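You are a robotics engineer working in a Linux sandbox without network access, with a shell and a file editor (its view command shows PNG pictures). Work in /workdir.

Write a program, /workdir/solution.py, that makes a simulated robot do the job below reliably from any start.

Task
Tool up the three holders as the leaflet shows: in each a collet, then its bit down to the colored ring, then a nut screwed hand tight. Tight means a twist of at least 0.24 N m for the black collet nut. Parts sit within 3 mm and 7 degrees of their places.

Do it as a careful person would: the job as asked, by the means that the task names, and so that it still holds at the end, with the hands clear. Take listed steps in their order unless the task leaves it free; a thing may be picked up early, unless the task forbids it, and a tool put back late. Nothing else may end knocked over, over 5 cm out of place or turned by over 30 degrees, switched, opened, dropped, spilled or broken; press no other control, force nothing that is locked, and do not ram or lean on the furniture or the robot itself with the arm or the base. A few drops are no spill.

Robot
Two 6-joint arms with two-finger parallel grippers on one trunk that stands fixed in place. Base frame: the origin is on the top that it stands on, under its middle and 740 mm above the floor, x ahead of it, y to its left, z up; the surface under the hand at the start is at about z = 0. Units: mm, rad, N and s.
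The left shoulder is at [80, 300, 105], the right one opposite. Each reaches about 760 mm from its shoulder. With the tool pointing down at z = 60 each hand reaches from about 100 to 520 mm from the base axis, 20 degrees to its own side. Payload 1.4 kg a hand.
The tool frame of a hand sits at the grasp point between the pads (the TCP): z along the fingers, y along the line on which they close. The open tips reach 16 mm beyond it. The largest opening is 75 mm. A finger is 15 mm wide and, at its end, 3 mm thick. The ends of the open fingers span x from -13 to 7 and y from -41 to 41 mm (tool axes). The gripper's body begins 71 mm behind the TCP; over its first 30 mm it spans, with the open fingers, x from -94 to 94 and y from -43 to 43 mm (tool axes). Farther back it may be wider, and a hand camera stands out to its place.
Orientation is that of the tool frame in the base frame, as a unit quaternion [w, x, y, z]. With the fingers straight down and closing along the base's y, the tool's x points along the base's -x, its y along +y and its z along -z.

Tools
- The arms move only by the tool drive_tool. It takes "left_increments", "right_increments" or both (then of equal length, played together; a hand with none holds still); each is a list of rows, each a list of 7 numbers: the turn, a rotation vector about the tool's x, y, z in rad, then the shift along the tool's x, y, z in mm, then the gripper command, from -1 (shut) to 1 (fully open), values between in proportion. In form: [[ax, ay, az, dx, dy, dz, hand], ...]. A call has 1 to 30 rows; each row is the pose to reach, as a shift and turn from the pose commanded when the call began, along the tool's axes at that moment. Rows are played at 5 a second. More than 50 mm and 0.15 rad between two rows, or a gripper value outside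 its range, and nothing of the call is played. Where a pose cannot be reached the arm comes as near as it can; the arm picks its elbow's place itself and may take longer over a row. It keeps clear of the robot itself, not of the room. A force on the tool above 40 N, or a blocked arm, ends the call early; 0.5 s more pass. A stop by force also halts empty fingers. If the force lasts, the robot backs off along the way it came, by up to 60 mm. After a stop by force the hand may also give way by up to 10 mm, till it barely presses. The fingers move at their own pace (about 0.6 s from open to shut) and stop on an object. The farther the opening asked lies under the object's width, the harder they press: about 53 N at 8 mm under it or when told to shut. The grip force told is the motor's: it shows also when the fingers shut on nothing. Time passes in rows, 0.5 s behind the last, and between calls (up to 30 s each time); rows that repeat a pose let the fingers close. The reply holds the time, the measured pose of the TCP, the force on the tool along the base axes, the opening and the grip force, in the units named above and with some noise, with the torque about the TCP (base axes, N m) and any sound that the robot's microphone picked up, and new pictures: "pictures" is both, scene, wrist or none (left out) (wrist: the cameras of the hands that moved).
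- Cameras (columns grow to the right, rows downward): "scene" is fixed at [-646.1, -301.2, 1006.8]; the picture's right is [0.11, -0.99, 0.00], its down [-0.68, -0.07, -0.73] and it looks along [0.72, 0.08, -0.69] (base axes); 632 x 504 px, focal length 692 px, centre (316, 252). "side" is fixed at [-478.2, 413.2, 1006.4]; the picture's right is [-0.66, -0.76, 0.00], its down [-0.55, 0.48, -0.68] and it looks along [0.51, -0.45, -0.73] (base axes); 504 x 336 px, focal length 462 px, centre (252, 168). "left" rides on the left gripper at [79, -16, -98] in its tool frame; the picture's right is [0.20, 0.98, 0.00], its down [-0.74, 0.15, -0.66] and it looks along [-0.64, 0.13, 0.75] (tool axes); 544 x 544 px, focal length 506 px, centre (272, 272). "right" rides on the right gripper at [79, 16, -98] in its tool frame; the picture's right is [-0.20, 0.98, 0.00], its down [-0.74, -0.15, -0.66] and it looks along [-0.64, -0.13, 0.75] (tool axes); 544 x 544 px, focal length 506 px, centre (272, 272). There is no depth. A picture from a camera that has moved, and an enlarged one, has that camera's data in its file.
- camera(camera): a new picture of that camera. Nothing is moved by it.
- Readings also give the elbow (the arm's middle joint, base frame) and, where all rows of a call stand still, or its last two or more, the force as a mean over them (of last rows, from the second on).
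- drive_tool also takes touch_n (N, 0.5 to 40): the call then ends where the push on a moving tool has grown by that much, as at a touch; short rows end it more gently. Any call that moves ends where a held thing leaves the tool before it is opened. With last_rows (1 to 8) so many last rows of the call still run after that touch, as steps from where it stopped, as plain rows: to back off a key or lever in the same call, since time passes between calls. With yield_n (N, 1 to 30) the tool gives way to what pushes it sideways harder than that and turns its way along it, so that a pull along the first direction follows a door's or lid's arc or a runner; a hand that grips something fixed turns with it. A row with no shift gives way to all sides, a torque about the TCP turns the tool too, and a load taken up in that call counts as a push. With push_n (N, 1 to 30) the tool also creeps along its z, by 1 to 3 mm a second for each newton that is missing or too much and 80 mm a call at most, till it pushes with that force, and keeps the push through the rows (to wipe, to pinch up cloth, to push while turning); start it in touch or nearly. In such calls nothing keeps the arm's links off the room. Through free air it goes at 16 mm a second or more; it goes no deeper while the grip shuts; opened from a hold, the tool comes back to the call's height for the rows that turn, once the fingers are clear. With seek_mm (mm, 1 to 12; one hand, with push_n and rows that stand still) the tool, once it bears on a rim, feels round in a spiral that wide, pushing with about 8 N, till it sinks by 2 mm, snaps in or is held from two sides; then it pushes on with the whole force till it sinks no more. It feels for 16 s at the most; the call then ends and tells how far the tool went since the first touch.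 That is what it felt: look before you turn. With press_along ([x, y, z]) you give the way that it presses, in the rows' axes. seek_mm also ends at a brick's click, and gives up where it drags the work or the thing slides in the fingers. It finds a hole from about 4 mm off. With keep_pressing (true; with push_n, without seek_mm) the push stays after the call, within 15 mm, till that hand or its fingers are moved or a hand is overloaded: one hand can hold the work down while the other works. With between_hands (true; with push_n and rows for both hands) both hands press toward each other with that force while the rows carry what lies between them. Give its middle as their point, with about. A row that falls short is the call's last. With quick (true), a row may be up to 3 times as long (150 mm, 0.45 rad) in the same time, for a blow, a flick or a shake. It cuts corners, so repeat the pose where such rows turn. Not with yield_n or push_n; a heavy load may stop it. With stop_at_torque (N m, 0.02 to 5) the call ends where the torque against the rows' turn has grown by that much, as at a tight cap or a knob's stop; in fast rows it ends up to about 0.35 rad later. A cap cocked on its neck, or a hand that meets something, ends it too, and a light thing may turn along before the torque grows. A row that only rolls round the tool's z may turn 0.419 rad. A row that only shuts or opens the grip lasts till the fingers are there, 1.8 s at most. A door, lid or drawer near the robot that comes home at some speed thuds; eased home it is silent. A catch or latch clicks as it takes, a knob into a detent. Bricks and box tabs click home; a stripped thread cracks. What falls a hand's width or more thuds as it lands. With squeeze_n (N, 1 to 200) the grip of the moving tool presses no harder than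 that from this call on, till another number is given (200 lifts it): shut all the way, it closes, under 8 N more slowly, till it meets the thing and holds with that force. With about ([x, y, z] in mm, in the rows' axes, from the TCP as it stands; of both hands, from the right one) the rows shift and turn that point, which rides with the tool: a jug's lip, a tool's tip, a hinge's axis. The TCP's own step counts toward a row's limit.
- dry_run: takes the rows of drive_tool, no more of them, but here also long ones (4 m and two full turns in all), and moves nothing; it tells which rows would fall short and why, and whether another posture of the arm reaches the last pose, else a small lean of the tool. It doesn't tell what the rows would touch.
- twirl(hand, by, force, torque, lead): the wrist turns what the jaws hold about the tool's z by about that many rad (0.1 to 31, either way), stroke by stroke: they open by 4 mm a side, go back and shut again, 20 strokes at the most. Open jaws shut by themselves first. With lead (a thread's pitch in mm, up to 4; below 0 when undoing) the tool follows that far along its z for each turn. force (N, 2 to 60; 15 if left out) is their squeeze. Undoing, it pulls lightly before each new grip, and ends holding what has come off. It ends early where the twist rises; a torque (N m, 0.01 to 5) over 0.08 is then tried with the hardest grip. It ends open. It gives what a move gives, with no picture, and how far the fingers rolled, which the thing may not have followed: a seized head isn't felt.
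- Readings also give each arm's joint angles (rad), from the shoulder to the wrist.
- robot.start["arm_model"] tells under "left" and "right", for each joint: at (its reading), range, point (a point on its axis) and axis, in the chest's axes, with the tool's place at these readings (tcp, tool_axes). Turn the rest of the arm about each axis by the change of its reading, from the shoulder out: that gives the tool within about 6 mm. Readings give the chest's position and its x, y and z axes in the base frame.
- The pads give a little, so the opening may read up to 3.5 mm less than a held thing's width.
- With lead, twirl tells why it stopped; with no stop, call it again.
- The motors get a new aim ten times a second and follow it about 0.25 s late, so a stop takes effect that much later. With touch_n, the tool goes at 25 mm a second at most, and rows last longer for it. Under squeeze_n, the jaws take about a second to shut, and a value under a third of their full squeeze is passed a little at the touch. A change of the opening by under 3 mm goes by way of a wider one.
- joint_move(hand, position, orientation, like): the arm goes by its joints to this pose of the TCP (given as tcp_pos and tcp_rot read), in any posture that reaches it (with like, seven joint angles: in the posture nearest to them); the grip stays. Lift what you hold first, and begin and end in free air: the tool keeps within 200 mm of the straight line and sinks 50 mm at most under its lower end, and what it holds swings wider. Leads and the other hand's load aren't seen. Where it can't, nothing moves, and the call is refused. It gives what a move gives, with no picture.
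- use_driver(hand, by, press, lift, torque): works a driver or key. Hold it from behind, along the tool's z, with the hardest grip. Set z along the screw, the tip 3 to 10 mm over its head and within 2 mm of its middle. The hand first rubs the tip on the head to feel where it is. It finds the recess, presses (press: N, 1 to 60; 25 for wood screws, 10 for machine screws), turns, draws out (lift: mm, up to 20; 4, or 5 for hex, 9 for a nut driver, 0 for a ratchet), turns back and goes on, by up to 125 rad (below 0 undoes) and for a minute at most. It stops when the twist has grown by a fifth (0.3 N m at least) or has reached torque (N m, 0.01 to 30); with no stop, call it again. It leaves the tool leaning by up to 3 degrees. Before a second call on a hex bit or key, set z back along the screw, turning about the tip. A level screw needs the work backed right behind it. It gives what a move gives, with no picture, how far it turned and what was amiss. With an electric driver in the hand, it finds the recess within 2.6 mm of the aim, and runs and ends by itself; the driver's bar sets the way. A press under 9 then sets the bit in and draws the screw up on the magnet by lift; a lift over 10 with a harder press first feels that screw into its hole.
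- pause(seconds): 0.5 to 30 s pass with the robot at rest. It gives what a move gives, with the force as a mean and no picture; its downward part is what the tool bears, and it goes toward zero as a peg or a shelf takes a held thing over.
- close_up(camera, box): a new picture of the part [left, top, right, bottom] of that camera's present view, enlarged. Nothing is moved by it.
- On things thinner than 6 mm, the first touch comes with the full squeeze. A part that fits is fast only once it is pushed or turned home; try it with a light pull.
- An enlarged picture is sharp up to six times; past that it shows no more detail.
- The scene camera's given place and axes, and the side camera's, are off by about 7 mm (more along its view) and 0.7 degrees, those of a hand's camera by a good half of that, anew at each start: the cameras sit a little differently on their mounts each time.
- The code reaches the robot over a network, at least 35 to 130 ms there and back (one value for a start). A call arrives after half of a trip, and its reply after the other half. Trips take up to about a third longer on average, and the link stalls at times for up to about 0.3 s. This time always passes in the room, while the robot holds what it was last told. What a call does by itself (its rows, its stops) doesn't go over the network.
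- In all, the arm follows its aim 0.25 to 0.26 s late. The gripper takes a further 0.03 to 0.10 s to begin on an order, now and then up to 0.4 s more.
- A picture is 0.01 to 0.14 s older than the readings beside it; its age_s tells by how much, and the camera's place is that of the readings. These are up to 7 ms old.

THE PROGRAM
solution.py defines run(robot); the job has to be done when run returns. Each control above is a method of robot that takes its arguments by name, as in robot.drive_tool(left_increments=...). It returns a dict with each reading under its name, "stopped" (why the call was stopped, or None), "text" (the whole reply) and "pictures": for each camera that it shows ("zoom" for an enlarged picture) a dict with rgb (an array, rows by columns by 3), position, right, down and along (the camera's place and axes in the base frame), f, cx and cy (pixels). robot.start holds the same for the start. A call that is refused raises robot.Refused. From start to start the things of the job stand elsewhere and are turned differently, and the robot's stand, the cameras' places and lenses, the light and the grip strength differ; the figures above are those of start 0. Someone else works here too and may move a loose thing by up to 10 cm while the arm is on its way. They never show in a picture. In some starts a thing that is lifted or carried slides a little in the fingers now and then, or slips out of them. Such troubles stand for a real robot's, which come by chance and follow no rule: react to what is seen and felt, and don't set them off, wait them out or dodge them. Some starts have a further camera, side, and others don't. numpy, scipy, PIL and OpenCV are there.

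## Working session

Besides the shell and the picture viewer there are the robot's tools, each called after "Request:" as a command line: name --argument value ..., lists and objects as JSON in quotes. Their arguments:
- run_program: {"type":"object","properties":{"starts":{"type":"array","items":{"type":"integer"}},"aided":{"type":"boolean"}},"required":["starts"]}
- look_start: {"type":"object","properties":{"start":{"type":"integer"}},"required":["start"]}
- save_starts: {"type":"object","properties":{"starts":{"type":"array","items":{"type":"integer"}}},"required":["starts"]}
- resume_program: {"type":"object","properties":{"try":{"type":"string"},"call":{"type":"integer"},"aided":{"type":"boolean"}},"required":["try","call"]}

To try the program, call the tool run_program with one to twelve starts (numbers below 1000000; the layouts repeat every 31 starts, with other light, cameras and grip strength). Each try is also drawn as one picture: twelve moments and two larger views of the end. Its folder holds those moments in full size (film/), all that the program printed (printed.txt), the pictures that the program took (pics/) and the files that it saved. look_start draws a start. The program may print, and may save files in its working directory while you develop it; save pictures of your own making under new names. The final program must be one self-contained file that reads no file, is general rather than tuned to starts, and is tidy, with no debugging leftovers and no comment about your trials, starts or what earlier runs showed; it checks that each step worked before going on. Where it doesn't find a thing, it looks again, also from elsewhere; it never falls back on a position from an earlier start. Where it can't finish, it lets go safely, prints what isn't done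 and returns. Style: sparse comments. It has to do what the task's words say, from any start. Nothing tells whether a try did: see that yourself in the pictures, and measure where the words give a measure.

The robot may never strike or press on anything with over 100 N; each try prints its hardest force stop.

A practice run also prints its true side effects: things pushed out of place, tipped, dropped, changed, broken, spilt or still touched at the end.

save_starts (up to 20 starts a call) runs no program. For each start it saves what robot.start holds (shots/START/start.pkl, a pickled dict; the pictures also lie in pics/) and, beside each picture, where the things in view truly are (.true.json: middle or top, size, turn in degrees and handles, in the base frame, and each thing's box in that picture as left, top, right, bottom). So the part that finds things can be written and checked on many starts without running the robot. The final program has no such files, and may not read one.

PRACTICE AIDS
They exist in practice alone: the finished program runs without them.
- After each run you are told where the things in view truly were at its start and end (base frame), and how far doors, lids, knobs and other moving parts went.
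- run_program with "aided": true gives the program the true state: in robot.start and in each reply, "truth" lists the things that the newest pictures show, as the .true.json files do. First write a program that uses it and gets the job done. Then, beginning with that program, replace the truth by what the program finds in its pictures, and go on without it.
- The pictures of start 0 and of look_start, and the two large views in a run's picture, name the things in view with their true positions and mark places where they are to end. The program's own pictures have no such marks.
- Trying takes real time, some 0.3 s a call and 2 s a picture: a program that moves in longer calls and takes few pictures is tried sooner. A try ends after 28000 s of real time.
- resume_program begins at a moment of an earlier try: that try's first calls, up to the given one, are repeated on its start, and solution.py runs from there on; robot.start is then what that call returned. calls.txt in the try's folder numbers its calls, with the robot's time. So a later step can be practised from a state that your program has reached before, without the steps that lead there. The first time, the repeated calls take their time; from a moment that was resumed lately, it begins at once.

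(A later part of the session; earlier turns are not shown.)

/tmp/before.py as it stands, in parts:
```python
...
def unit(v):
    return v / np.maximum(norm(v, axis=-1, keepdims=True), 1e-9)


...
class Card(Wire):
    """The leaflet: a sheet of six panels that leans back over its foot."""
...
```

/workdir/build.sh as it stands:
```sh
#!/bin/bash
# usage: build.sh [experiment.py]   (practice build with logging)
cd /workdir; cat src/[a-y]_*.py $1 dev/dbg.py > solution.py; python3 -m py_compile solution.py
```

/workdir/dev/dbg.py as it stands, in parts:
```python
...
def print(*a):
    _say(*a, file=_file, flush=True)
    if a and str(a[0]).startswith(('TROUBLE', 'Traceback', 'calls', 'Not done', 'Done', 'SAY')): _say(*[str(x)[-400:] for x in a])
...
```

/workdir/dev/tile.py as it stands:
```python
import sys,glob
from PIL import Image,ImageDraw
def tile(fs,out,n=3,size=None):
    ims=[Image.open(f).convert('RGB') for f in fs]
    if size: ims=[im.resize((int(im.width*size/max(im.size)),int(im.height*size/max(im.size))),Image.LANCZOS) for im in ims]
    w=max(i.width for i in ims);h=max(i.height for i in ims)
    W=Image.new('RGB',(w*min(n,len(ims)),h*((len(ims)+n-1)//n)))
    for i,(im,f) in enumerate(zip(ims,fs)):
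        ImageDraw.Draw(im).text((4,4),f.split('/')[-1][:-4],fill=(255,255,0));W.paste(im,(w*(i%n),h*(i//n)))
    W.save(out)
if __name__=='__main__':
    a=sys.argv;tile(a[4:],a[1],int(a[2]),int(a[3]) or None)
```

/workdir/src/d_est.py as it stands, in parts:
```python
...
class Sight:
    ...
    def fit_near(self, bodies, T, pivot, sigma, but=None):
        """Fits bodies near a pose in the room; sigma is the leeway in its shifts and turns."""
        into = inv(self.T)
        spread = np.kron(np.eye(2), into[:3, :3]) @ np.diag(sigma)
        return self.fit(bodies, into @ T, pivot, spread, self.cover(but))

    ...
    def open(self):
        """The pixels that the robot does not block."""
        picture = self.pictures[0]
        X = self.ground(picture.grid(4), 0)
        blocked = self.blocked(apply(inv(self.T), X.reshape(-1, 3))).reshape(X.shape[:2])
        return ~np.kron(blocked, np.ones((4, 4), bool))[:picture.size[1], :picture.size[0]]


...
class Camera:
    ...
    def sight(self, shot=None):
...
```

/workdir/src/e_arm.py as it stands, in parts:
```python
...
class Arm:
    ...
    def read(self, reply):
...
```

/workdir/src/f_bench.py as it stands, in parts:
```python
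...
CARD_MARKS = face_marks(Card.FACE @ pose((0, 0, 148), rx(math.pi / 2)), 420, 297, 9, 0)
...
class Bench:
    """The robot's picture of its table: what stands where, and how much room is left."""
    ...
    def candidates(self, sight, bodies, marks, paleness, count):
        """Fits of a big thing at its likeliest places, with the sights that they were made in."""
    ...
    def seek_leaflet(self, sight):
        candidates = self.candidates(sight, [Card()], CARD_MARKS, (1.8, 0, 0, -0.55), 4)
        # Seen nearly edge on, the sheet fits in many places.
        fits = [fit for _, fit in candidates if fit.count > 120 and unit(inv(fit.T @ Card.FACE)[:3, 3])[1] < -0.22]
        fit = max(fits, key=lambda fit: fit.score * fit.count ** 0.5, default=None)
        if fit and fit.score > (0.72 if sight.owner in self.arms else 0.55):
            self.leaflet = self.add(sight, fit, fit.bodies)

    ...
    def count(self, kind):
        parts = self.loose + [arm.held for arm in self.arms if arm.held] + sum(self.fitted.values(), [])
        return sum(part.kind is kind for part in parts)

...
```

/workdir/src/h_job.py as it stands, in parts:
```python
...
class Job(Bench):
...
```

```bash
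cd /workdir; python3 - <<'E'
def sub(f,a,b):
    s=open(f).read(); assert s.count(a)==1,(f,a,s.count(a)); open(f,'w').write(s.replace(a,b))
sub('src/f_bench.py',"""        candidates = self.candidates(sight, [Card()], CARD_MARKS, (1.8, 0, 0, -0.55), 4)
        # Seen nearly edge on, the sheet fits in many places.
        fits = [fit for _, fit in candidates if fit.count > 120 and unit(inv(fit.T @ Card.FACE)[:3, 3])[1] < -0.22]
        fit = max(fits, key=lambda fit: fit.score * fit.count ** 0.5, default=None)
        if fit and fit.score > (0.72 if sight.owner in self.arms else 0.55):
""","""        by_hand, fits = sight.owner in self.arms, []
        for _, fit in self.candidates(sight, [Card()], CARD_MARKS, (1.8, 0, 0, -0.55), 4):
            fits.append(fit)
            # A hand's camera may lean by several degrees from where it is read.
            for _ in range(2 * by_hand):
                fits.append(sight.fit_near(fit.bodies, sight.T @ fits[-1].T, fit.pivot, np.repeat([14, 0.035], 3)))
        # Seen in part or nearly edge on, the sheet fits in many places.
        fits = [fit for fit in fits
                if fit.count > (240 if by_hand else 120) and unit(inv(fit.T @ Card.FACE)[:3, 3])[1] < -0.22]
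        fit = max(fits, key=lambda fit: fit.score * fit.count ** 0.5, default=None)
        if fit and fit.score > (0.75 if by_hand else 0.55):
""")
E
./build.sh dev/x11.py; grep -v "^   fit#" runs/048_start1004/log.txt | head -30; python3 dev/tile.py v/t.png 4 320 $(ls runs/048_start1004/pics/*{right,left,scene}.png | sort)
```

```text
ADD call 1 scene 4 [496.17  38.42   0.  ] 0.8838514 1286
RING call 2 scene 1 -50 [0. 1. 0.]
RING call 2 scene 1 0 [1. 0. 0.]
RING call 2 scene 1 50 [0. 0. 1.]
ADD call 2 scene 3 [226.17  88.18  -3.14] 0.9289894 157
PATCHES call 2 scene [ 485.06 -190.69  836.93] [0.03 0.   0.   0.   0.   0.   0.   0.   0.  ] None
ADD call 3 scene 0 [59.61 66.61  0.  ] 0.8720282 227
ADD call 4 scene 0 [247.79 139.41   0.  ] 0.8601408 236
ADD call 11 scene 0 [394.46 -81.31   0.  ] 0.93451124 171
> look_at call 14 t 8
ADD call 15 right 1 [571.46 245.31   0.26] 0.8402815 320
> look_at call 15 t 13
CHECK< 16 right
CHECK> {0, -85, 85} True
PATCHES call 16 right [-184.59 -230.28  246.44] [0.26 0.   0.   0.   0.26 0.   0.   0.   0.28] ['blue', 'green', 'red']
> look_at call 17 t 17
ADD call 19 right 0 [558.44 -76.23   0.  ] 0.97640234 116
> look_at call 26 t 21
ADD call 27 right 0 [ 759.58 -109.91    0.  ] 0.9184314 163
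> look_at call 27 t 30
> look_at call 28 t 33
> look_at call 30 t 38
  > park call 30 t 38
ORDER ['blue', 'green', 'red'] [('green bit', array([279.35,  88.41,  30.5 ])), ('blue bit', array([229.35,  88.26,  30.5 ])), ('red bit', array([179.35,  88.1 ,  30.5 ])), ('collet', array([63.52, 66.49, 15.5 ])), ('collet', array([251.54, 139.2 ,  15.5 ])), ('nut', array([398.3 , -80.71,  10.5 ])), ('nut', array([558.27, -75.36,  10.5 ])), ('nut', array([ 759.27, -110.1 ,   10.5 ]))]
PLAN green bit 0 1.587221223896997 1.3291704917788691 [279.35  88.41  30.5 ] [0. 0. 1.] right [  37. -180.   36.] None
> park call 34 t 57
RING call 38 right 2 -50.0 [0. 0. 0.]
SAY stand-in-rack [-270.54   50.16] ['blue', 'green', 'red'] n 2 3 ok [] leaflet 1
calls 38 time 73.7
```

View /workdir/v/t.png

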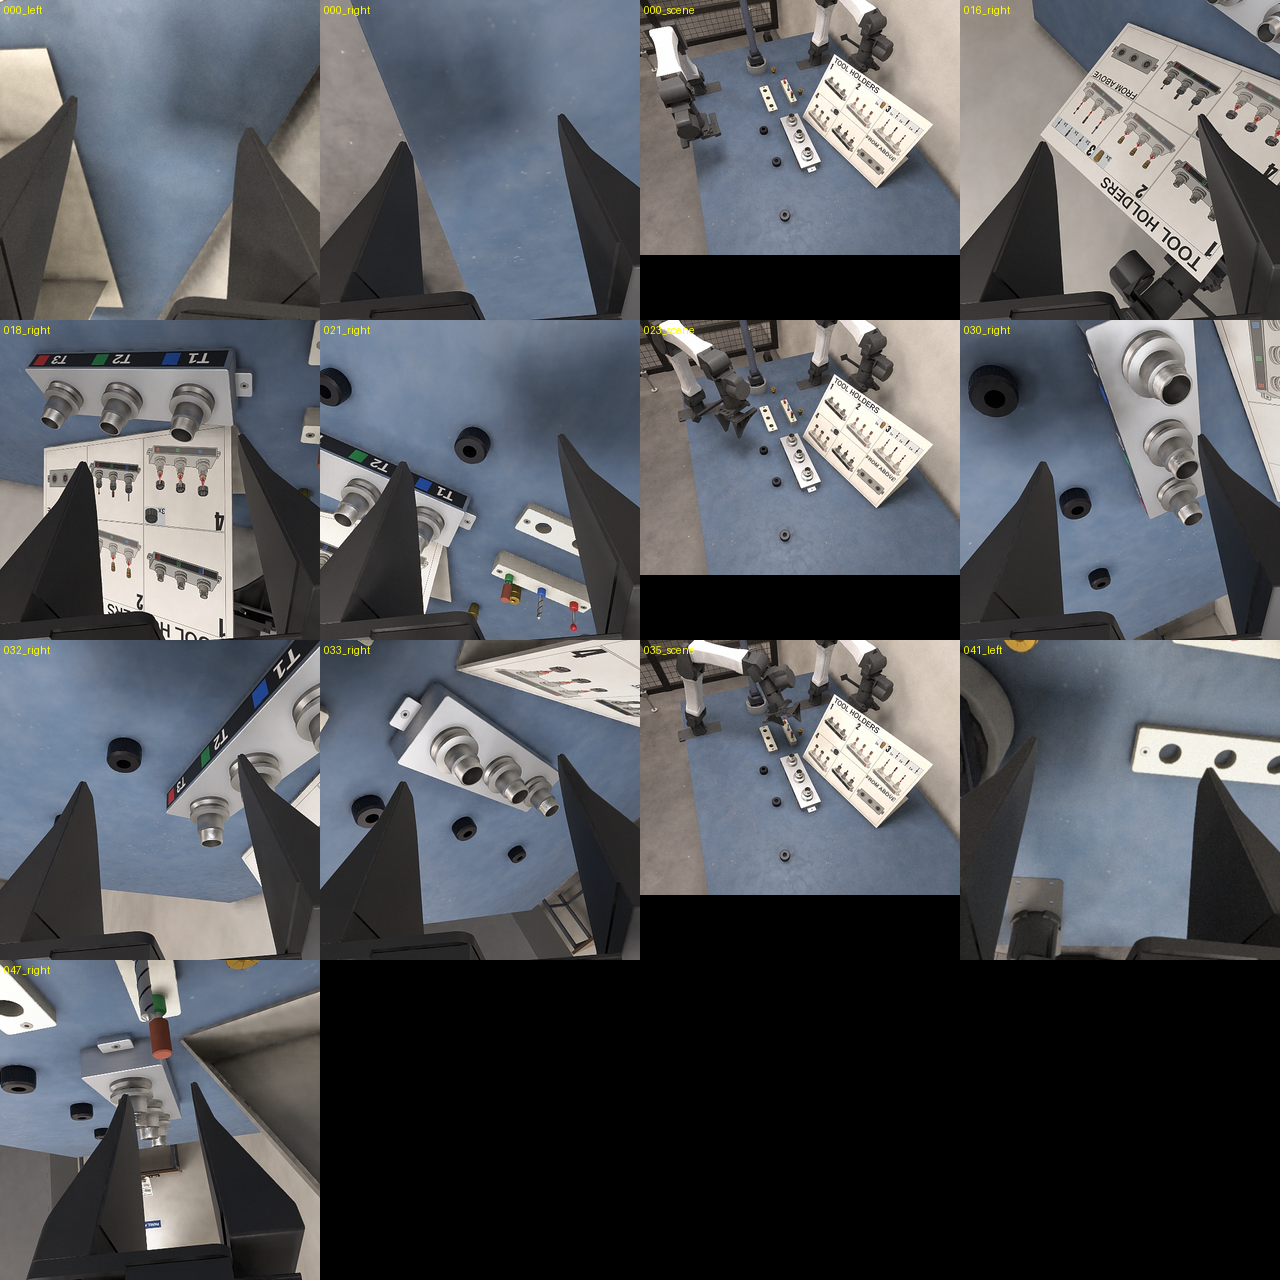

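```bash
cd /workdir; cat > dev/x12.py <<'E'


_add = Bench.add
def _logged_add(self, sight, fit, bodies, *a):
    t = _add(self, sight, fit, bodies, *a); print('ADD call', self.robot.n, sight.owner.name, len(bodies), self.estimate[t], fit.score, fit.count); return t
Bench.add = _logged_add
_ts = Job.take_stock
def _one_camera(self):
    self.cameras = self.cameras[:1]
    _ts(self)
Job.take_stock = _one_camera
E
./build.sh dev/x12.py
```

```text
(no output)
```

Request:
run_program --starts '[1004,3029,80,86,1003,2008]' --aided true

```text
start 1004: the program ran to its end; ended at 1297 s after 707 calls; force stops 0; side effects: none; picture: runs/049_start1004/film.png
truly, at the start (base frame, mm): spring collet middle [64.0, 69.0, 16.0], turned -9.0 degrees; spring collet middle [283.0, 260.0, 16.0], turned 152.0 degrees; spring collet middle [252.0, 141.0, 16.0], turned 175.0 degrees; blue drill bit middle [230.0, 90.0, 36.0], turned 0.0 degrees; green sanding drum middle [280.0, 90.0, 33.0], turned 0.0 degrees; red ball probe middle [180.0, 90.0, 34.0], turned 0.0 degrees; black collet nut middle [398.0, -80.0, 11.0], turned 9.0 degrees; black collet nut middle [557.0, -75.0, 11.0], turned -88.0 degrees; black collet nut middle [758.0, -110.0, 11.0], turned -53.0 degrees; tooling leaflet middle [554.0, 256.0, 133.0], turned 18.0 degrees
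truly, at the end (base frame, mm): spring collet middle [500.0, 40.0, 72.0], turned 74.0 degrees; spring collet middle [585.0, 40.0, 72.0], turned 154.0 degrees; spring collet middle [415.0, 40.0, 72.0], turned 141.0 degrees; blue drill bit middle [415.0, 40.0, 98.0], turned -36.0 degrees; green sanding drum middle [500.0, 40.0, 95.0], turned 37.0 degrees; red ball probe middle [585.0, 40.0, 96.0], turned 40.0 degrees; black collet nut middle [415.0, 40.0, 81.0], turned -1.0 degrees; black collet nut middle [500.0, 40.0, 81.0], turned -98.0 degrees; black collet nut middle [585.0, 40.0, 81.0], turned 16.0 degrees; tooling leaflet middle [554.0, 256.0, 133.0], turned 18.0 degrees
TROUBLE advance a pose is out of reach
calls 707 time 1297.4

start 3029: the program ran to its end; ended at 1136 s after 444 calls; force stops 0; side effects: none; picture: runs/049_start3029/film.png
truly, at the start (base frame, mm): spring collet middle [284.0, -36.0, 16.0], turned 28.0 degrees; spring collet middle [290.0, 61.0, 16.0], turned -64.0 degrees; spring collet middle [82.0, 124.0, 16.0], turned 87.0 degrees; blue drill bit middle [191.0, 7.0, 36.0], turned -45.0 degrees; green sanding drum middle [226.0, -28.0, 33.0], turned -45.0 degrees; red ball probe middle [156.0, 42.0, 34.0], turned -45.0 degrees; black collet nut middle [373.0, -112.0, 11.0], turned 18.0 degrees; black collet nut middle [442.0, -441.0, 11.0], turned -89.0 degrees; black collet nut middle [559.0, -450.0, 11.0], turned -36.0 degrees; tooling leaflet middle [569.0, -57.0, 133.0], turned -38.0 degrees
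truly, at the end (base frame, mm): spring collet middle [346.0, -219.0, 73.0], turned -91.0 degrees; spring collet middle [286.0, -159.0, 72.0], turned -119.0 degrees; spring collet middle [406.0, -279.0, 73.0], turned -15.0 degrees; blue drill bit middle [287.0, -159.0, 98.0], turned -118.0 degrees; green sanding drum middle [346.0, -219.0, 95.0], turned 15.0 degrees; red ball probe middle [406.0, -279.0, 96.0], turned -176.0 degrees; black collet nut middle [373.0, -112.0, 11.0], turned 18.0 degrees; black collet nut middle [286.0, -159.0, 81.0], turned -63.0 degrees; black collet nut middle [346.0, -219.0, 81.0], turned -22.0 degrees
TROUBLE advance the collet lies otherwise than it seemed to
TROUBLE advance the collet is not where it was
TROUBLE advance the rack does not show
TROUBLE advance the rack does not show
TROUBLE advance the nut is out of reach
TROUBLE advance the nut is out of reach
TROUBLE advance the nut is out of reach
TROUBLE advance the nut is out of reach
TROUBLE advance the nut is out of reach
TROUBLE advance the nut is out of reach
TROUBLE advance the nut is out of reach
TROUBLE advance the nut is out of reach
TROUBLE advance the nut is out of reach
TROUBLE advance the nut is out of reach
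TROUBLE advance the nut is out of reach
TROUBLE advance the nut is out of reach
TROUBLE advance the nut is out of reach
TROUBLE advance the nut is out of reach
TROUBLE advance the nut is out of reach
TROUBLE advance the nut is out of reach
TROUBLE advance the nut is out of reach
TROUBLE advance the nut is out of reach
TROUBLE advance the nut is out of reach
TROUBLE advance the nut is out of reach
TROUBLE advance the nut is out of reach
TROUBLE advance the nut is out of reach
TROUBLE advance the nut is out of reach
TROUBLE advance the nut is out of reach
Not done: holder 3 lacks its nut, the tightening of its nut (the nut is out of reach)
calls 444 time 1135.6

start 80: the program ran to its end; ended at 868 s after 412 calls; force stops 0; side effects: none; picture: runs/049_start80/film.png
truly, at the start (base frame, mm): spring collet middle [414.0, 21.0, 16.0], turned 133.0 degrees; spring collet middle [278.0, -211.0, 16.0], turned -29.0 degrees; spring collet middle [452.0, -25.0, 16.0], turned 135.0 degrees; blue drill bit middle [262.0, 78.0, 36.0], turned -45.0 degrees; green sanding drum middle [297.0, 42.0, 33.0], turned -45.0 degrees; red ball probe middle [226.0, 113.0, 34.0], turned -45.0 degrees; black collet nut middle [723.0, -485.0, 11.0], turned 23.0 degrees; black collet nut middle [327.0, -185.0, 11.0], turned 171.0 degrees; black collet nut middle [490.0, -371.0, 11.0], turned -162.0 degrees; tooling leaflet middle [587.0, 95.0, 133.0], turned -51.0 degrees
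truly, at the end (base frame, mm): spring collet middle [477.0, -209.0, 73.0], turned 110.0 degrees; spring collet middle [357.0, -88.0, 72.0], turned -6.0 degrees; spring collet middle [417.0, -148.0, 72.0], turned 134.0 degrees; blue drill bit middle [357.0, -88.0, 98.0], turned -120.0 degrees; green sanding drum middle [417.0, -148.0, 95.0], turned 22.0 degrees; red ball probe middle [477.0, -209.0, 96.0], turned -168.0 degrees; black collet nut middle [477.0, -209.0, 81.0], turned 62.0 degrees; black collet nut middle [417.0, -148.0, 81.0], turned 133.0 degrees; black collet nut middle [357.0, -88.0, 81.0], turned -137.0 degrees
TROUBLE advance the collet is not where it was
TROUBLE advance a pose is out of reach
calls 412 time 868.2

start 86: the program ran to its end; ended at 875 s after 423 calls; force stops 0; side effects: none; picture: runs/049_start86/film.png
truly, at the start (base frame, mm): spring collet middle [312.0, -214.0, 16.0], turned 102.0 degrees; spring collet middle [243.0, -123.0, 16.0], turned 105.0 degrees; spring collet middle [335.0, -58.0, 16.0], turned -34.0 degrees; blue drill bit middle [297.0, 42.0, 36.0], turned -45.0 degrees; green sanding drum middle [332.0, 7.0, 33.0], turned -45.0 degrees; red ball probe middle [262.0, 78.0, 34.0], turned -45.0 degrees; black collet nut middle [598.0, -322.0, 11.0], turned -132.0 degrees; black collet nut middle [505.0, -75.0, 11.0], turned -93.0 degrees; black collet nut middle [526.0, -535.0, 11.0], turned 158.0 degrees; tooling leaflet middle [642.0, 35.0, 133.0], turned -44.0 degrees
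truly, at the end (base frame, mm): spring collet middle [452.0, -184.0, 73.0], turned 88.0 degrees; spring collet middle [392.0, -124.0, 72.0], turned 80.0 degrees; spring collet middle [512.0, -244.0, 72.0], turned -105.0 degrees; blue drill bit middle [392.0, -124.0, 98.0], turned -60.0 degrees; green sanding drum middle [452.0, -184.0, 95.0], turned 0.0 degrees; red ball probe middle [513.0, -244.0, 96.0], turned -168.0 degrees; black collet nut middle [513.0, -244.0, 81.0], turned -143.0 degrees; black collet nut middle [392.0, -124.0, 81.0], turned -106.0 degrees; black collet nut middle [453.0, -184.0, 81.0], turned 173.0 degrees; tooling leaflet middle [642.0, 35.0, 133.0], turned -44.0 degrees
calls 423 time 874.9

start 1003: the program ran to its end; ended at 861 s after 385 calls; force stops 0; side effects: none; picture: runs/049_start1003/film.png
truly, at the start (base frame, mm): spring collet middle [179.0, 134.0, 16.0], turned 173.0 degrees; spring collet middle [229.0, -92.0, 16.0], turned 83.0 degrees; spring collet middle [298.0, 39.0, 16.0], turned 174.0 degrees; blue drill bit middle [226.0, 42.0, 36.0], turned -45.0 degrees; green sanding drum middle [262.0, 7.0, 33.0], turned -45.0 degrees; red ball probe middle [191.0, 78.0, 34.0], turned -45.0 degrees; black collet nut middle [337.0, -339.0, 11.0], turned 24.0 degrees; black collet nut middle [624.0, -365.0, 11.0], turned 52.0 degrees; black collet nut middle [567.0, -225.0, 11.0], turned 99.0 degrees; tooling leaflet middle [634.0, -44.0, 133.0], turned -37.0 degrees
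truly, at the end (base frame, mm): spring collet middle [321.0, -123.0, 73.0], turned 138.0 degrees; spring collet middle [382.0, -184.0, 72.0], turned -25.0 degrees; spring collet middle [441.0, -244.0, 73.0], turned 124.0 degrees; blue drill bit middle [321.0, -123.0, 98.0], turned -120.0 degrees; green sanding drum middle [381.0, -184.0, 95.0], turned 23.0 degrees; red ball probe middle [441.0, -244.0, 96.0], turned -168.0 degrees; black collet nut middle [322.0, -124.0, 81.0], turned 40.0 degrees; black collet nut middle [442.0, -244.0, 81.0], turned 42.0 degrees; black collet nut middle [382.0, -184.0, 81.0], turned 110.0 degrees
calls 385 time 861.4

start 2008: the program ran to its end; ended at 956 s after 440 calls; force stops 0; side effects: none; picture: runs/049_start2008/film.png
truly, at the start (base frame, mm): spring collet middle [312.0, -214.0, 16.0], turned 102.0 degrees; spring collet middle [243.0, -123.0, 16.0], turned 105.0 degrees; spring collet middle [335.0, -58.0, 16.0], turned -34.0 degrees; blue drill bit middle [297.0, 42.0, 36.0], turned -45.0 degrees; green sanding drum middle [332.0, 7.0, 33.0], turned -45.0 degrees; red ball probe middle [262.0, 78.0, 34.0], turned -45.0 degrees; black collet nut middle [598.0, -322.0, 11.0], turned -132.0 degrees; black collet nut middle [505.0, -75.0, 11.0], turned -93.0 degrees; black collet nut middle [526.0, -535.0, 11.0], turned 158.0 degrees; tooling leaflet middle [642.0, 35.0, 133.0], turned -44.0 degrees
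truly, at the end (base frame, mm): spring collet middle [512.0, -244.0, 72.0], turned -152.0 degrees; spring collet middle [392.0, -124.0, 73.0], turned 81.0 degrees; spring collet middle [452.0, -184.0, 73.0], turned -106.0 degrees; blue drill bit middle [392.0, -123.0, 98.0], turned -59.0 degrees; green sanding drum middle [452.0, -184.0, 95.0], turned 0.0 degrees; red ball probe middle [513.0, -244.0, 96.0], turned -168.0 degrees; black collet nut middle [513.0, -244.0, 81.0], turned -141.0 degrees; black collet nut middle [392.0, -124.0, 81.0], turned -103.0 degrees; black collet nut middle [453.0, -184.0, 81.0], turned 179.0 degrees
TROUBLE advance the collet is not where it was
calls 440 time 956.2
```

```bash
cd /workdir; r=runs/049_start3029; grep -v "^   fit#\|settle\|glide\|lower\|stroke\|in hand" $r/log.txt | cut -c1-260 | awk 'NR<45 || /PLAN|TROUBLE|ADD/' | head -110
```

```text
ADD call 0 scene 1 [571.54 -56.08  -0.66] 0.767977 411
ADD call 5 scene 0 [ 87.71 121.49  -0.  ] 0.92511016 227
ADD call 6 scene 0 [293.04  60.43  -0.  ] 0.9521739 230
ADD call 7 scene 0 [288.48 -35.62  -0.  ] 0.9102564 234
ADD call 12 scene 0 [ 375.96 -110.33   -0.  ] 0.8372093 172
ADD call 14 scene 0 [ 447.9  -435.56   -0.  ] 0.8258427 178
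> look_at call 14 t 0
ADD call 17 right 3 [183.1   73.08  -0.68] 0.6819719 157
ADD call 20 scene 4 [ 343.77 -235.12    2.38] 0.9046078 1289
> look_at call 28 t 15
> look_at call 30 t 26
ADD call 31 right 4 [ 361.06 -184.54    2.4 ] 0.84272337 1053
ADD call 31 right 0 [385.01 -76.57   0.  ] 0.95501167 168
ADD call 31 right 0 [ 473.31 -411.26   -0.  ] 0.89292645 164
> look_at call 31 t 29
> look_at call 32 t 33
ORDER ['blue', 'green', 'red'] [('collet', array([83.25, 92.53, 15.5 ])), ('collet', array([290.53,  32.68,  15.5 ])), ('collet', array([287.61, -61.32,  15.5 ])), ('nut', array([ 376.81, -134.7 ,   10.5 ])), ('red bit', array([158.07, 108.88,  30.5 ])), ('blu
PLAN collet -85 0.002615846838798133 0.0010088564123066001 [83.25 92.53 15.5 ] [0. 0. 1.] right [ 8. 84. 36.] None
> pick call 33 t 40
  > park call 33 t 40
ADD call 37 right 0 [ 68.97 215.12   0.  ] 0.5309025 158
TROUBLE advance the collet lies otherwise than it seemed to
> recover call 37 t 55
PLAN collet -85 0.4540353554835158 0.3041062031704275 [290.58  32.74  15.5 ] [0. 0. 1.] right [24. 24. 12.] None
> pick call 38 t 56
  > park call 38 t 56
ADD call 41 right 0 [300.84 111.41   0.  ] 0.8487456 223
ADD call 41 right 0 [290.1   11.19   0.01] 0.87521154 235
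TROUBLE advance the collet is not where it was
> recover call 41 t 65
PLAN collet -85 0.18018104321199072 0.09882804575239904 [300.16 110.98  15.5 ] [0. 0. 1.] right [16. 72. 24.] None
> pick call 42 t 66
> insert call 51 t 84
> release call 61 t 100
> survey call 63 t 103
   height collet 57.53578009774891
PLAN collet 0 0.19331752659112628 0.19102056356175218 [291.54   6.92  15.5 ] [0. 0. 1.] right [ 8. 96. 24.] None
> pick call 64 t 103
> insert call 73 t 122
TROUBLE advance the rack does not show
> recover call 79 t 131
> insert call 82 t 136
> release call 94 t 152
> survey call 96 t 155
PLAN collet 85 0.902913961930853 0.7406594679367735 [ 78.93 193.85  15.5 ] [0. 0. 1.] right [31. 96.  0.] None
TROUBLE advance the rack does not show
PLAN blue bit -85 0.14568645758896068 0.12348926086237336 [196.42  55.45  30.5 ] [0. 0. 1.] right [ 16. 156.  36.] None
PLAN green bit 0 1.4172769834446248 1.416742420730137 [225.28  11.07  30.5 ] [0. 0. 1.] right [ 8.  0. 12.] None
PLAN red bit 85 1.1203415149815672 1.1001278329298032 [159.06  82.18  30.5 ] [0. 0. 1.] right [  16. -180.    0.] None
PLAN nut -85 0.00244637697551446 0.0008660199956094959 [ 440.16 -430.15   10.5 ] [0. 0. 1.] right [  8. -24.  24.] None
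ADD call 206 right 0 [ 540.98 -444.67   -0.  ] 0.92063123 97
PLAN nut 0 0.1599144164692647 0.07984238274569071 [ 547.7  -439.68   10.5 ] [0. 0. 1.] right [ 24. -24.  12.] None
PLAN nut 85 inf inf [ 369.73 -160.2    10.5 ] [0. 0. 1.] right [   0. -180.    0.] None
PLAN nut 85 inf inf [ 370.72 -160.23   10.5 ] [0. 0. 1.] right [   0. -180.    0.] None
TROUBLE advance the nut is out of reach
ADD call 362 right 0 [373.17 -89.72   0.  ] 0.957932 152
PLAN nut 85 inf inf [373.17 -89.72  10.5 ] [0. 0. 1.] right [   0. -180.   36.] None
PLAN nut 85 inf inf [373.98 -90.31  10.5 ] [0. 0. 1.] right [   0. -180.  -12.] None
TROUBLE advance the nut is out of reach
ADD call 365 right 0 [375.23 -91.77   0.  ] 0.96601576 156
PLAN nut 85 inf inf [375.23 -91.77  10.5 ] [0. 0. 1.] right [   0. -180.  -72.] None
PLAN nut 85 inf inf [374.84 -92.08  10.5 ] [0. 0. 1.] right [   0. -180.   36.] None
TROUBLE advance the nut is out of reach
ADD call 368 right 0 [372.51 -90.34  -0.  ] 0.94622266 154
PLAN nut 85 inf inf [372.51 -90.34  10.5 ] [0. 0. 1.] right [   0. -180.  -36.] None
PLAN nut 85 inf inf [374.71 -90.94  10.5 ] [0. 0. 1.] right [   0. -180.  -36.] None
TROUBLE advance the nut is out of reach
ADD call 373 right 0 [374.74 -91.05   0.  ] 0.95827824 74
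PLAN nut 85 inf inf [374.74 -91.05  10.5 ] [0. 0. 1.] right [   0. -180.   24.] None
PLAN nut 85 inf inf [374.29 -90.09  10.5 ] [0. 0. 1.] right [   0. -180.  -36.] None
TROUBLE advance the nut is out of reach
ADD call 376 right 0 [373.15 -88.49   0.  ] 0.9209777 142
PLAN nut 85 inf inf [373.15 -88.49  10.5 ] [0. 0. 1.] right [   0. -180.   24.] None
PLAN nut 85 inf inf [374.56 -90.16  10.5 ] [0. 0. 1.] right [   0. -180.    0.] None
TROUBLE advance the nut is out of reach
ADD call 379 right 0 [373.56 -89.74   0.  ] 0.9484482 146
PLAN nut 85 inf inf [373.56 -89.74  10.5 ] [0. 0. 1.] right [   0. -180.  -48.] None
PLAN nut 85 inf inf [373.77 -90.35  10.5 ] [0. 0. 1.] right [   0. -180.  -36.] None
TROUBLE advance the nut is out of reach
ADD call 382 right 0 [374.84 -92.16  -0.  ] 0.9413713 166
PLAN nut 85 inf inf [374.84 -92.16  10.5 ] [0. 0. 1.] right [   0. -180.   24.] None
PLAN nut 85 inf inf [374.36 -90.97  10.5 ] [0. 0. 1.] right [   0. -180.  -24.] None
TROUBLE advance the nut is out of reach
ADD call 386 right 0 [373.81 -91.39   0.  ] 0.9512517 153
PLAN nut 85 inf inf [373.81 -91.39  10.5 ] [0. 0. 1.] right [   0. -180.  -24.] None
PLAN nut 85 inf inf [373.95 -91.67  10.5 ] [0. 0. 1.] right [   0. -180.  -36.] None
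TROUBLE advance the nut is out of reach
ADD call 389 right 0 [373.06 -89.84  -0.  ] 0.9323897 154
PLAN nut 85 inf inf [373.06 -89.84  10.5 ] [0. 0. 1.] right [   0. -180.  -48.] None
PLAN nut 85 inf inf [373.18 -90.67  10.5 ] [0. 0. 1.] right [   0. -180.  -48.] None
TROUBLE advance the nut is out of reach
ADD call 392 right 0 [374.28 -89.46  -0.  ] 0.96121496 148
PLAN nut 85 inf inf [374.28 -89.46  10.5 ] [0. 0. 1.] right [   0. -180.  -24.] None
PLAN nut 85 inf inf [375.07 -90.66  10.5 ] [0. 0. 1.] right [   0. -180.  -60.] None
TROUBLE advance the nut is out of reach
ADD call 395 right 0 [373.89 -89.81  -0.  ] 0.9367694 151
PLAN nut 85 inf inf [373.89 -89.81  10.5 ] [0. 0. 1.] right [   0. -180.   48.] None
PLAN nut 85 inf inf [374.13 -90.72  10.5 ] [0. 0. 1.] right [   0. -180.   36.] None
TROUBLE advance the nut is out of reach
ADD call 398 right 0 [373.76 -91.74  -0.  ] 0.9479985 151
PLAN nut 85 inf inf [373.76 -91.74  10.5 ] [0. 0. 1.] right [   0. -180.    0.] None
PLAN nut 85 inf inf [373.88 -90.82  10.5 ] [0. 0. 1.] right [   0. -180.    0.] None
TROUBLE advance the nut is out of reach
ADD call 402 right 0 [373.43 -89.84  -0.  ] 0.9229525 147
PLAN nut 85 inf inf [373.43 -89.84  10.5 ] [0. 0. 1.] right [   0. -180.   24.] None
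PLAN nut 85 inf inf [373.29 -91.55  10.5 ] [0. 0. 1.] right [   0. -180.    0.] None
TROUBLE advance the nut is out of reach
ADD call 405 right 0 [372.76 -89.48  -0.  ] 0.93859655 146
PLAN nut 85 inf inf [372.76 -89.48  10.5 ] [0. 0. 1.] right [   0. -180.  -48.] None
PLAN nut 85 inf inf [373.28 -90.61  10.5 ] [0. 0. 1.] right [   0. -180.   48.] None
```

View /workdir/runs/049_start3029/film.png

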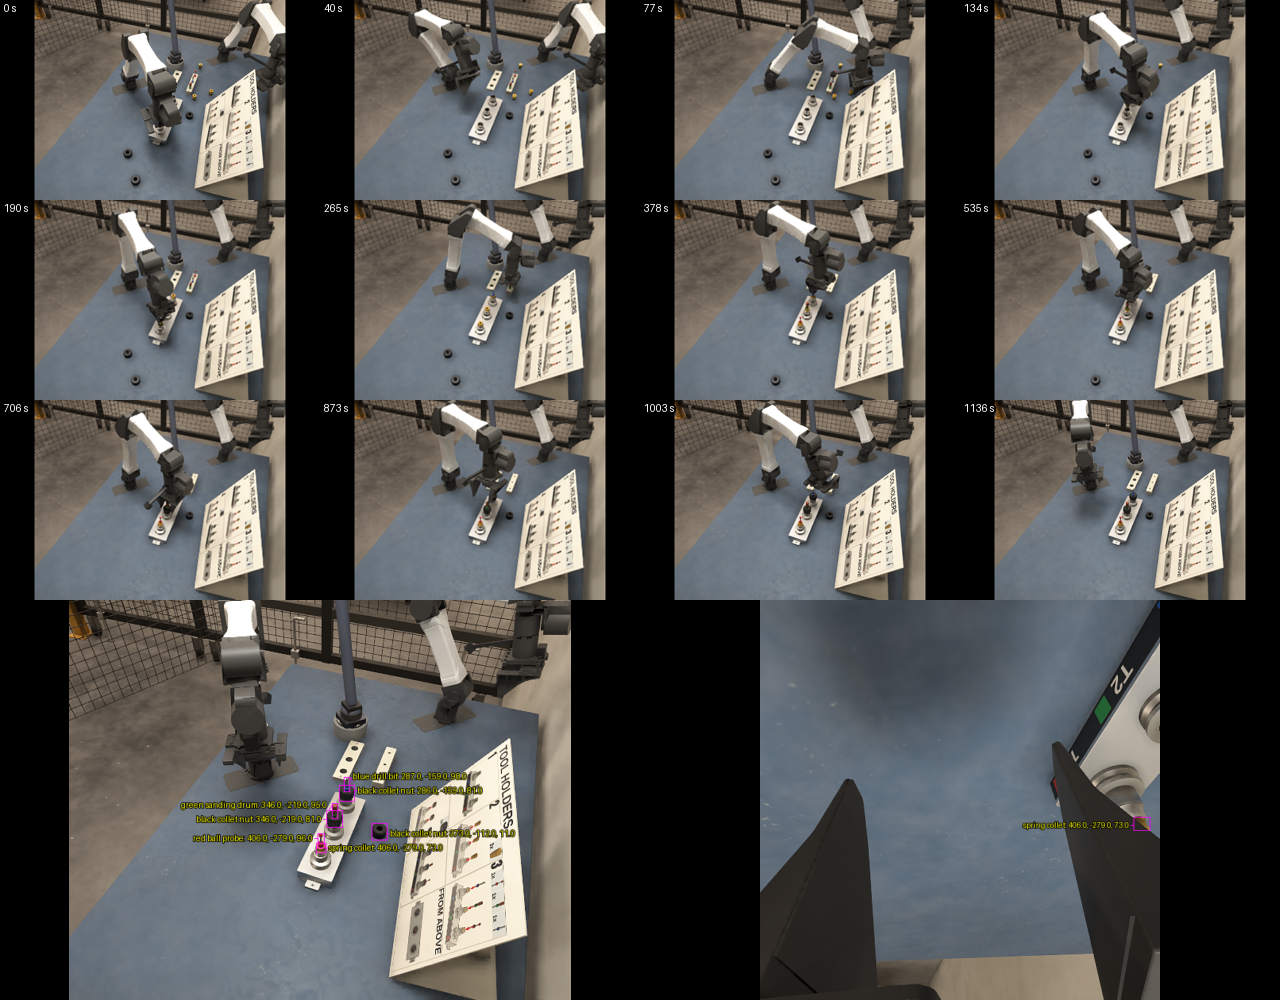

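```bash
cd /workdir; r=runs/049_start3029; awk '/call 14 /{p=1} p' $r/log.txt | grep -v "settle\|glide\|lower" | cut -c1-140 | head -75; ls $r/pics | grep "right.png" | head
```

```text
   fit#19 call 14 nb=1 score 0.83 n 178 moved [-4.6  -8.99 12.62] [ 0.09  0.28 -0.26] |u| 4.1
ADD call 14 scene 0 [ 447.9  -435.56   -0.  ] 0.8258427 178
   fit#20 call 14 nb=4 score 0.87 n 415 moved [ 1.46 -5.6   6.11] [-6.07 -1.19  1.83] |u| 5.5
   fit#21 call 14 nb=4 score 0.46 n 803 moved [-0.01  0.04  0.07] [-0.14 -0.01  0.  ] |u| 0.2
   fit#22 call 14 nb=4 score 0.59 n 29 moved [ 0.1  -0.05  0.08] [ 0.01 -0.02 -0.  ] |u| 0.1
   fit#23 call 14 nb=4 score 0.88 n 414 moved [ 12.69 -24.4  -10.25] [-6.04 -0.58  1.05] |u| 6.8
   fit#24 call 14 nb=4 score 0.59 n 29 moved [ 0.1  -0.05  0.05] [ 0.01 -0.02  0.  ] |u| 0.1
   fit#25 call 14 nb=4 score 0.47 n 802 moved [-0.01  0.04  0.06] [-0.12 -0.    0.  ] |u| 0.2
   fit#26 call 14 nb=4 score 0.07 n 1089 moved [ -0.19 -28.93   0.43] [-0.28  0.46 -0.19] |u| 4.5
   fit#27 call 14 nb=4 score 0.07 n 1120 moved [-10.41 -12.71  -0.02] [ 0.05 -0.33  1.12] |u| 2.5
   fit#28 call 14 nb=3 score 0.22 n 157 moved [  1.13 -21.11  -3.98] [-0.39  0.55 -0.89] |u| 3.3
   fit#29 call 14 nb=3 score 0.16 n 157 moved [ -4.74 -22.84   5.28] [ 0.19  1.28 -0.81] |u| 3.9
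   fit#30 call 14 nb=3 score 0.25 n 157 moved [ 4.38 -6.61  0.81] [ 1.26 -3.49  5.82] |u| 3.5
> look_at call 14 t 0
   fit#31 call 16 nb=1 score 0.78 n 227 moved [-42.36  21.61 -12.91] [ 0.14 -0.16  2.5 ] |u| 4.2
   fit#32 call 16 nb=1 score 0.52 n 167 moved [-10.05   5.33 -25.11] [-1.2  -0.76 -1.14] |u| 6.8
   fit#33 call 17 nb=3 score 0.62 n 52 moved [10.42 33.9  -6.84] [ 0.83 -0.41  0.69] |u| 5.8
   fit#34 call 17 nb=3 score 0.68 n 157 moved [ 5.88 -1.46  1.4 ] [-1.45  1.99  1.38] |u| 2.6
ADD call 17 right 3 [183.1   73.08  -0.68] 0.6819719 157
   fit#35 call 17 nb=1 score 0.58 n 56 moved [-10.3    7.84   5.66] [-0.09 -0.03 -0.05] |u| 3.5
   fit#36 call 18 nb=1 score 0.08 n 31 moved [-3.16  7.67 -4.61] [0.11 0.05 0.07] |u| 2.4
   fit#37 call 19 nb=6 score 0.17 n 466 moved [-25.92  -1.53   1.99] [-0.02 -8.43 -9.22] |u| 5.5
   fit#38 call 19 nb=1 score 0.78 n 411 moved [-0.52 -0.29 -1.23] [-0.25 -0.55  0.49] |u| 2.1
   fit#39 call 20 nb=4 score 0.90 n 1289 moved [ 1.9   0.04 19.  ] [0.35 0.94 0.13] |u| 3.1
   fit#40 call 20 nb=4 score 0.75 n 1088 moved [0.01 0.06 0.32] [ 0.02  0.01 -0.01] |u| 0.1
   fit#41 call 20 nb=4 score 0.68 n 1144 moved [ 0.03 -0.01  0.38] [ 0.02  0.01 -0.01] |u| 0.1
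ADD call 20 scene 4 [ 343.77 -235.12    2.38] 0.9046078 1289
   fit#42 call 21 nb=1 score 0.34 n 127 moved [ 2.27 -6.63 -2.34] [-0.14  0.09 -0.08] |u| 1.9
   fit#43 call 22 nb=1 score 0.34 n 126 moved [ 2.95 -6.94 -2.4 ] [-0.06  0.06 -0.05] |u| 2.0
   fit#44 call 23 nb=1 score 0.20 n 99 moved [ 6.39 -2.31 -3.1 ] [ 0.02  0.01 -0.01] |u| 1.9
   fit#45 call 24 nb=1 score 0.32 n 165 moved [-0.07 -8.63 -1.81] [-0.06 -0.06  0.05] |u| 2.2
   fit#46 call 25 nb=1 score 0.10 n 44 moved [-8.76 14.58  5.34] [-0.01  0.02 -0.02] |u| 4.5
   fit#47 call 26 nb=1 score 0.33 n 136 moved [2.45 8.24 0.66] [ 0.13  0.09 -0.08] |u| 2.2
   fit#48 call 27 nb=1 score 0.59 n 17 moved [  0.11 -12.38  -0.82] [-0.04  0.02 -0.02] |u| 3.1
   fit#49 call 28 nb=1 score 0.45 n 48 moved [ 9.38 -7.24 -5.04] [-0.07 -0.1   0.09] |u| 3.2
> look_at call 28 t 15
   fit#50 call 29 nb=4 score 0.86 n 1119 moved [ 32.81 -27.97 -20.82] [ 0.34  9.97 -0.75] |u| 12.3
   fit#51 call 29 nb=1 score 0.52 n 315 moved [ 0.18 -7.86 -2.34] [-0.08  0.17  0.04] |u| 4.2
   fit#52 call 29 nb=1 score 0.62 n 355 moved [ 0.68 -8.72 -0.58] [-0.06  0.11  0.02] |u| 4.4
   fit#53 call 29 nb=1 score 0.64 n 305 moved [ 5.3  -6.41 -0.94] [-0.09  0.08 -0.01] |u| 4.2
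   fit#54 call 30 nb=1 score 0.31 n 59 moved [ 5.33  1.04 -1.69] [-0.05 -0.09 -0.07] |u| 1.4
> look_at call 30 t 26
   fit#55 call 31 nb=4 score 0.19 n 1221 moved [ 7.56 -1.72 -0.63] [-0.76 -0.04 -0.29] |u| 3.1
   fit#56 call 31 nb=1 score 0.20 n 170 moved [-15.26  -0.58   2.  ] [-0.27 -0.71 -1.15] |u| 5.2
   fit#57 call 31 nb=1 score 0.16 n 359 moved [ 6.08 -3.6  -0.69] [0.02 0.03 0.03] |u| 3.6
   fit#58 call 31 nb=4 score 0.84 n 1053 moved [ 7.23  6.4  -4.76] [-2.73  4.55  0.22] |u| 4.9
   fit#59 call 31 nb=4 score 0.73 n 764 moved [ 0.19 -0.11  0.3 ] [0.21 0.2  0.14] |u| 0.6
   fit#60 call 31 nb=4 score 0.67 n 983 moved [-0.01 -0.   -0.  ] [-0.1   0.02 -0.01] |u| 0.2
ADD call 31 right 4 [ 361.06 -184.54    2.4 ] 0.84272337 1053
   fit#61 call 31 nb=1 score 0.96 n 168 moved [0.62 0.62 0.02] [-0.35  0.67  0.27] |u| 1.0
ADD call 31 right 0 [385.01 -76.57   0.  ] 0.95501167 168
   fit#62 call 31 nb=1 score 0.89 n 164 moved [-0.06  0.17 -1.33] [-0.35  0.33  0.05] |u| 0.7
ADD call 31 right 0 [ 473.31 -411.26   -0.  ] 0.89292645 164
> look_at call 31 t 29
   fit#63 call 32 nb=4 score 0.81 n 1260 moved [-0.69  6.75  7.86] [-1.21  1.45  1.04] |u| 5.7
   fit#64 call 32 nb=1 score 0.03 n 154 moved [ 4.23 -6.5  -3.69] [ 0.34  0.27 -0.38] |u| 3.4
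   fit#65 call 32 nb=1 score 0.97 n 169 moved [-1.48  6.16  4.29] [-0.13 -0.05  0.25] |u| 4.5
   fit#66 call 32 nb=1 score 0.80 n 355 moved [-0.91  0.67  3.48] [-0.17  0.29  0.14] |u| 2.2
   fit#67 call 32 nb=1 score 0.83 n 363 moved [-0.56  1.26  3.08] [-0.07  0.2   0.12] |u| 1.9
   fit#68 call 32 nb=1 score 0.87 n 365 moved [-0.28  2.01  2.06] [-0.    0.14  0.1 ] |u| 1.6
   fit#69 call 32 nb=1 score 0.00 n 0 moved [ 21.57 -13.14   0.04] [0.01 0.06 0.04] |u| 6.3
> look_at call 32 t 33
   fit#70 call 33 nb=4 score 0.61 n 1176 moved [ 14.37 -12.03 -10.62] [ 3.5   0.08 -0.52] |u| 7.4
   fit#71 call 33 nb=1 score 0.96 n 114 moved [ 8.27 -4.75 -2.37] [ 0.6   1.19 -0.67] |u| 3.7
ORDER ['blue', 'green', 'red'] [('collet', array([83.25, 92.53, 15.5 ])), ('collet', array([290.53,  32.68,  15.5 ])), ('collet', array([287
PLAN collet -85 0.002615846838798133 0.0010088564123066001 [83.25 92.53 15.5 ] [0. 0. 1.] right [ 8. 84. 36.] None
> pick call 33 t 40
  > park call 33 t 40
   fit#72 call 37 nb=1 score 0.53 n 158 moved [ 2.98 -3.37  0.63] [-0.27  0.05  0.05] |u| 1.2
ADD call 37 right 0 [ 68.97 215.12   0.  ] 0.5309025 158
   fit#73 call 37 nb=1 score 0.31 n 113 moved [ 2.29 -8.57 -2.1 ] [-0.06  0.07  0.08] |u| 2.3
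TROUBLE advance the collet lies otherwise than it seemed to
> recover call 37 t 55
PLAN collet -85 0.4540353554835158 0.3041062031704275 [290.58  32.74  15.5 ] [0. 0. 1.] right [24. 24. 12.] None
> pick call 38 t 56
000_right.png
017_right.png
031_right.png
034_right.png
035_right.png
037_right.png
044_right.png
049_right.png
054_right.png
055_right.png
```

```bash
cd /workdir; r=runs/049_start3029; python3 dev/tile.py v/t.png 3 420 $r/fit020* $r/fit031* $r/fit034* $r/fit050* $r/fit058* $r/fit070*; awk '/call 14 /{exit} 1' $r/log.txt | head -12 | cut -c1-140
```

```text
   fit#0 call 0 nb=1 score 0.75 n 411 moved [-1.83 -4.69 -4.86] [ 0.17 -0.13 -0.31] |u| 1.2
   fit#1 call 0 nb=1 score 0.75 n 411 moved [ -7.82  30.67 -23.29] [ 0.28 -1.05 -0.15] |u| 5.7
   fit#2 call 0 nb=1 score 0.77 n 411 moved [  4.6  -34.95  18.42] [-0.81 -1.1   0.8 ] |u| 5.9
   fit#3 call 0 nb=1 score 0.58 n 411 moved [-14.97   3.32  -4.58] [2.54 1.7  2.22] |u| 3.4
ADD call 0 scene 1 [571.54 -56.08  -0.66] 0.767977 411
   fit#4 call 1 nb=4 score 0.56 n 253 moved [-0.66  4.88  5.59] [-0.12  1.74 -1.88] |u| 2.6
   fit#5 call 1 nb=4 score 0.42 n 255 moved [ 2.19 -1.58  1.67] [-0.43 -1.12 -1.3 ] |u| 2.0
   fit#6 call 1 nb=4 score 0.52 n 207 moved [-1.15 -1.82  0.96] [-0.1   0.14  0.18] |u| 0.8
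   fit#7 call 2 nb=4 score 0.14 n 1293 moved [-19.49  -3.43   0.03] [ 0.73 -0.7  -3.37] |u| 3.5
   fit#8 call 3 nb=3 score 0.93 n 29 moved [ 3.35  0.5  -0.69] [0.   0.24 0.26] |u| 0.5
   fit#9 call 4 nb=3 score 0.90 n 157 moved [ 2.72 -0.24  9.37] [ 0.01 -0.93 -1.8 ] |u| 1.8
   fit#10 call 5 nb=1 score 0.93 n 227 moved [-0.07  3.15  2.9 ] [-0.24  0.77 -0.71] |u| 1.6
```

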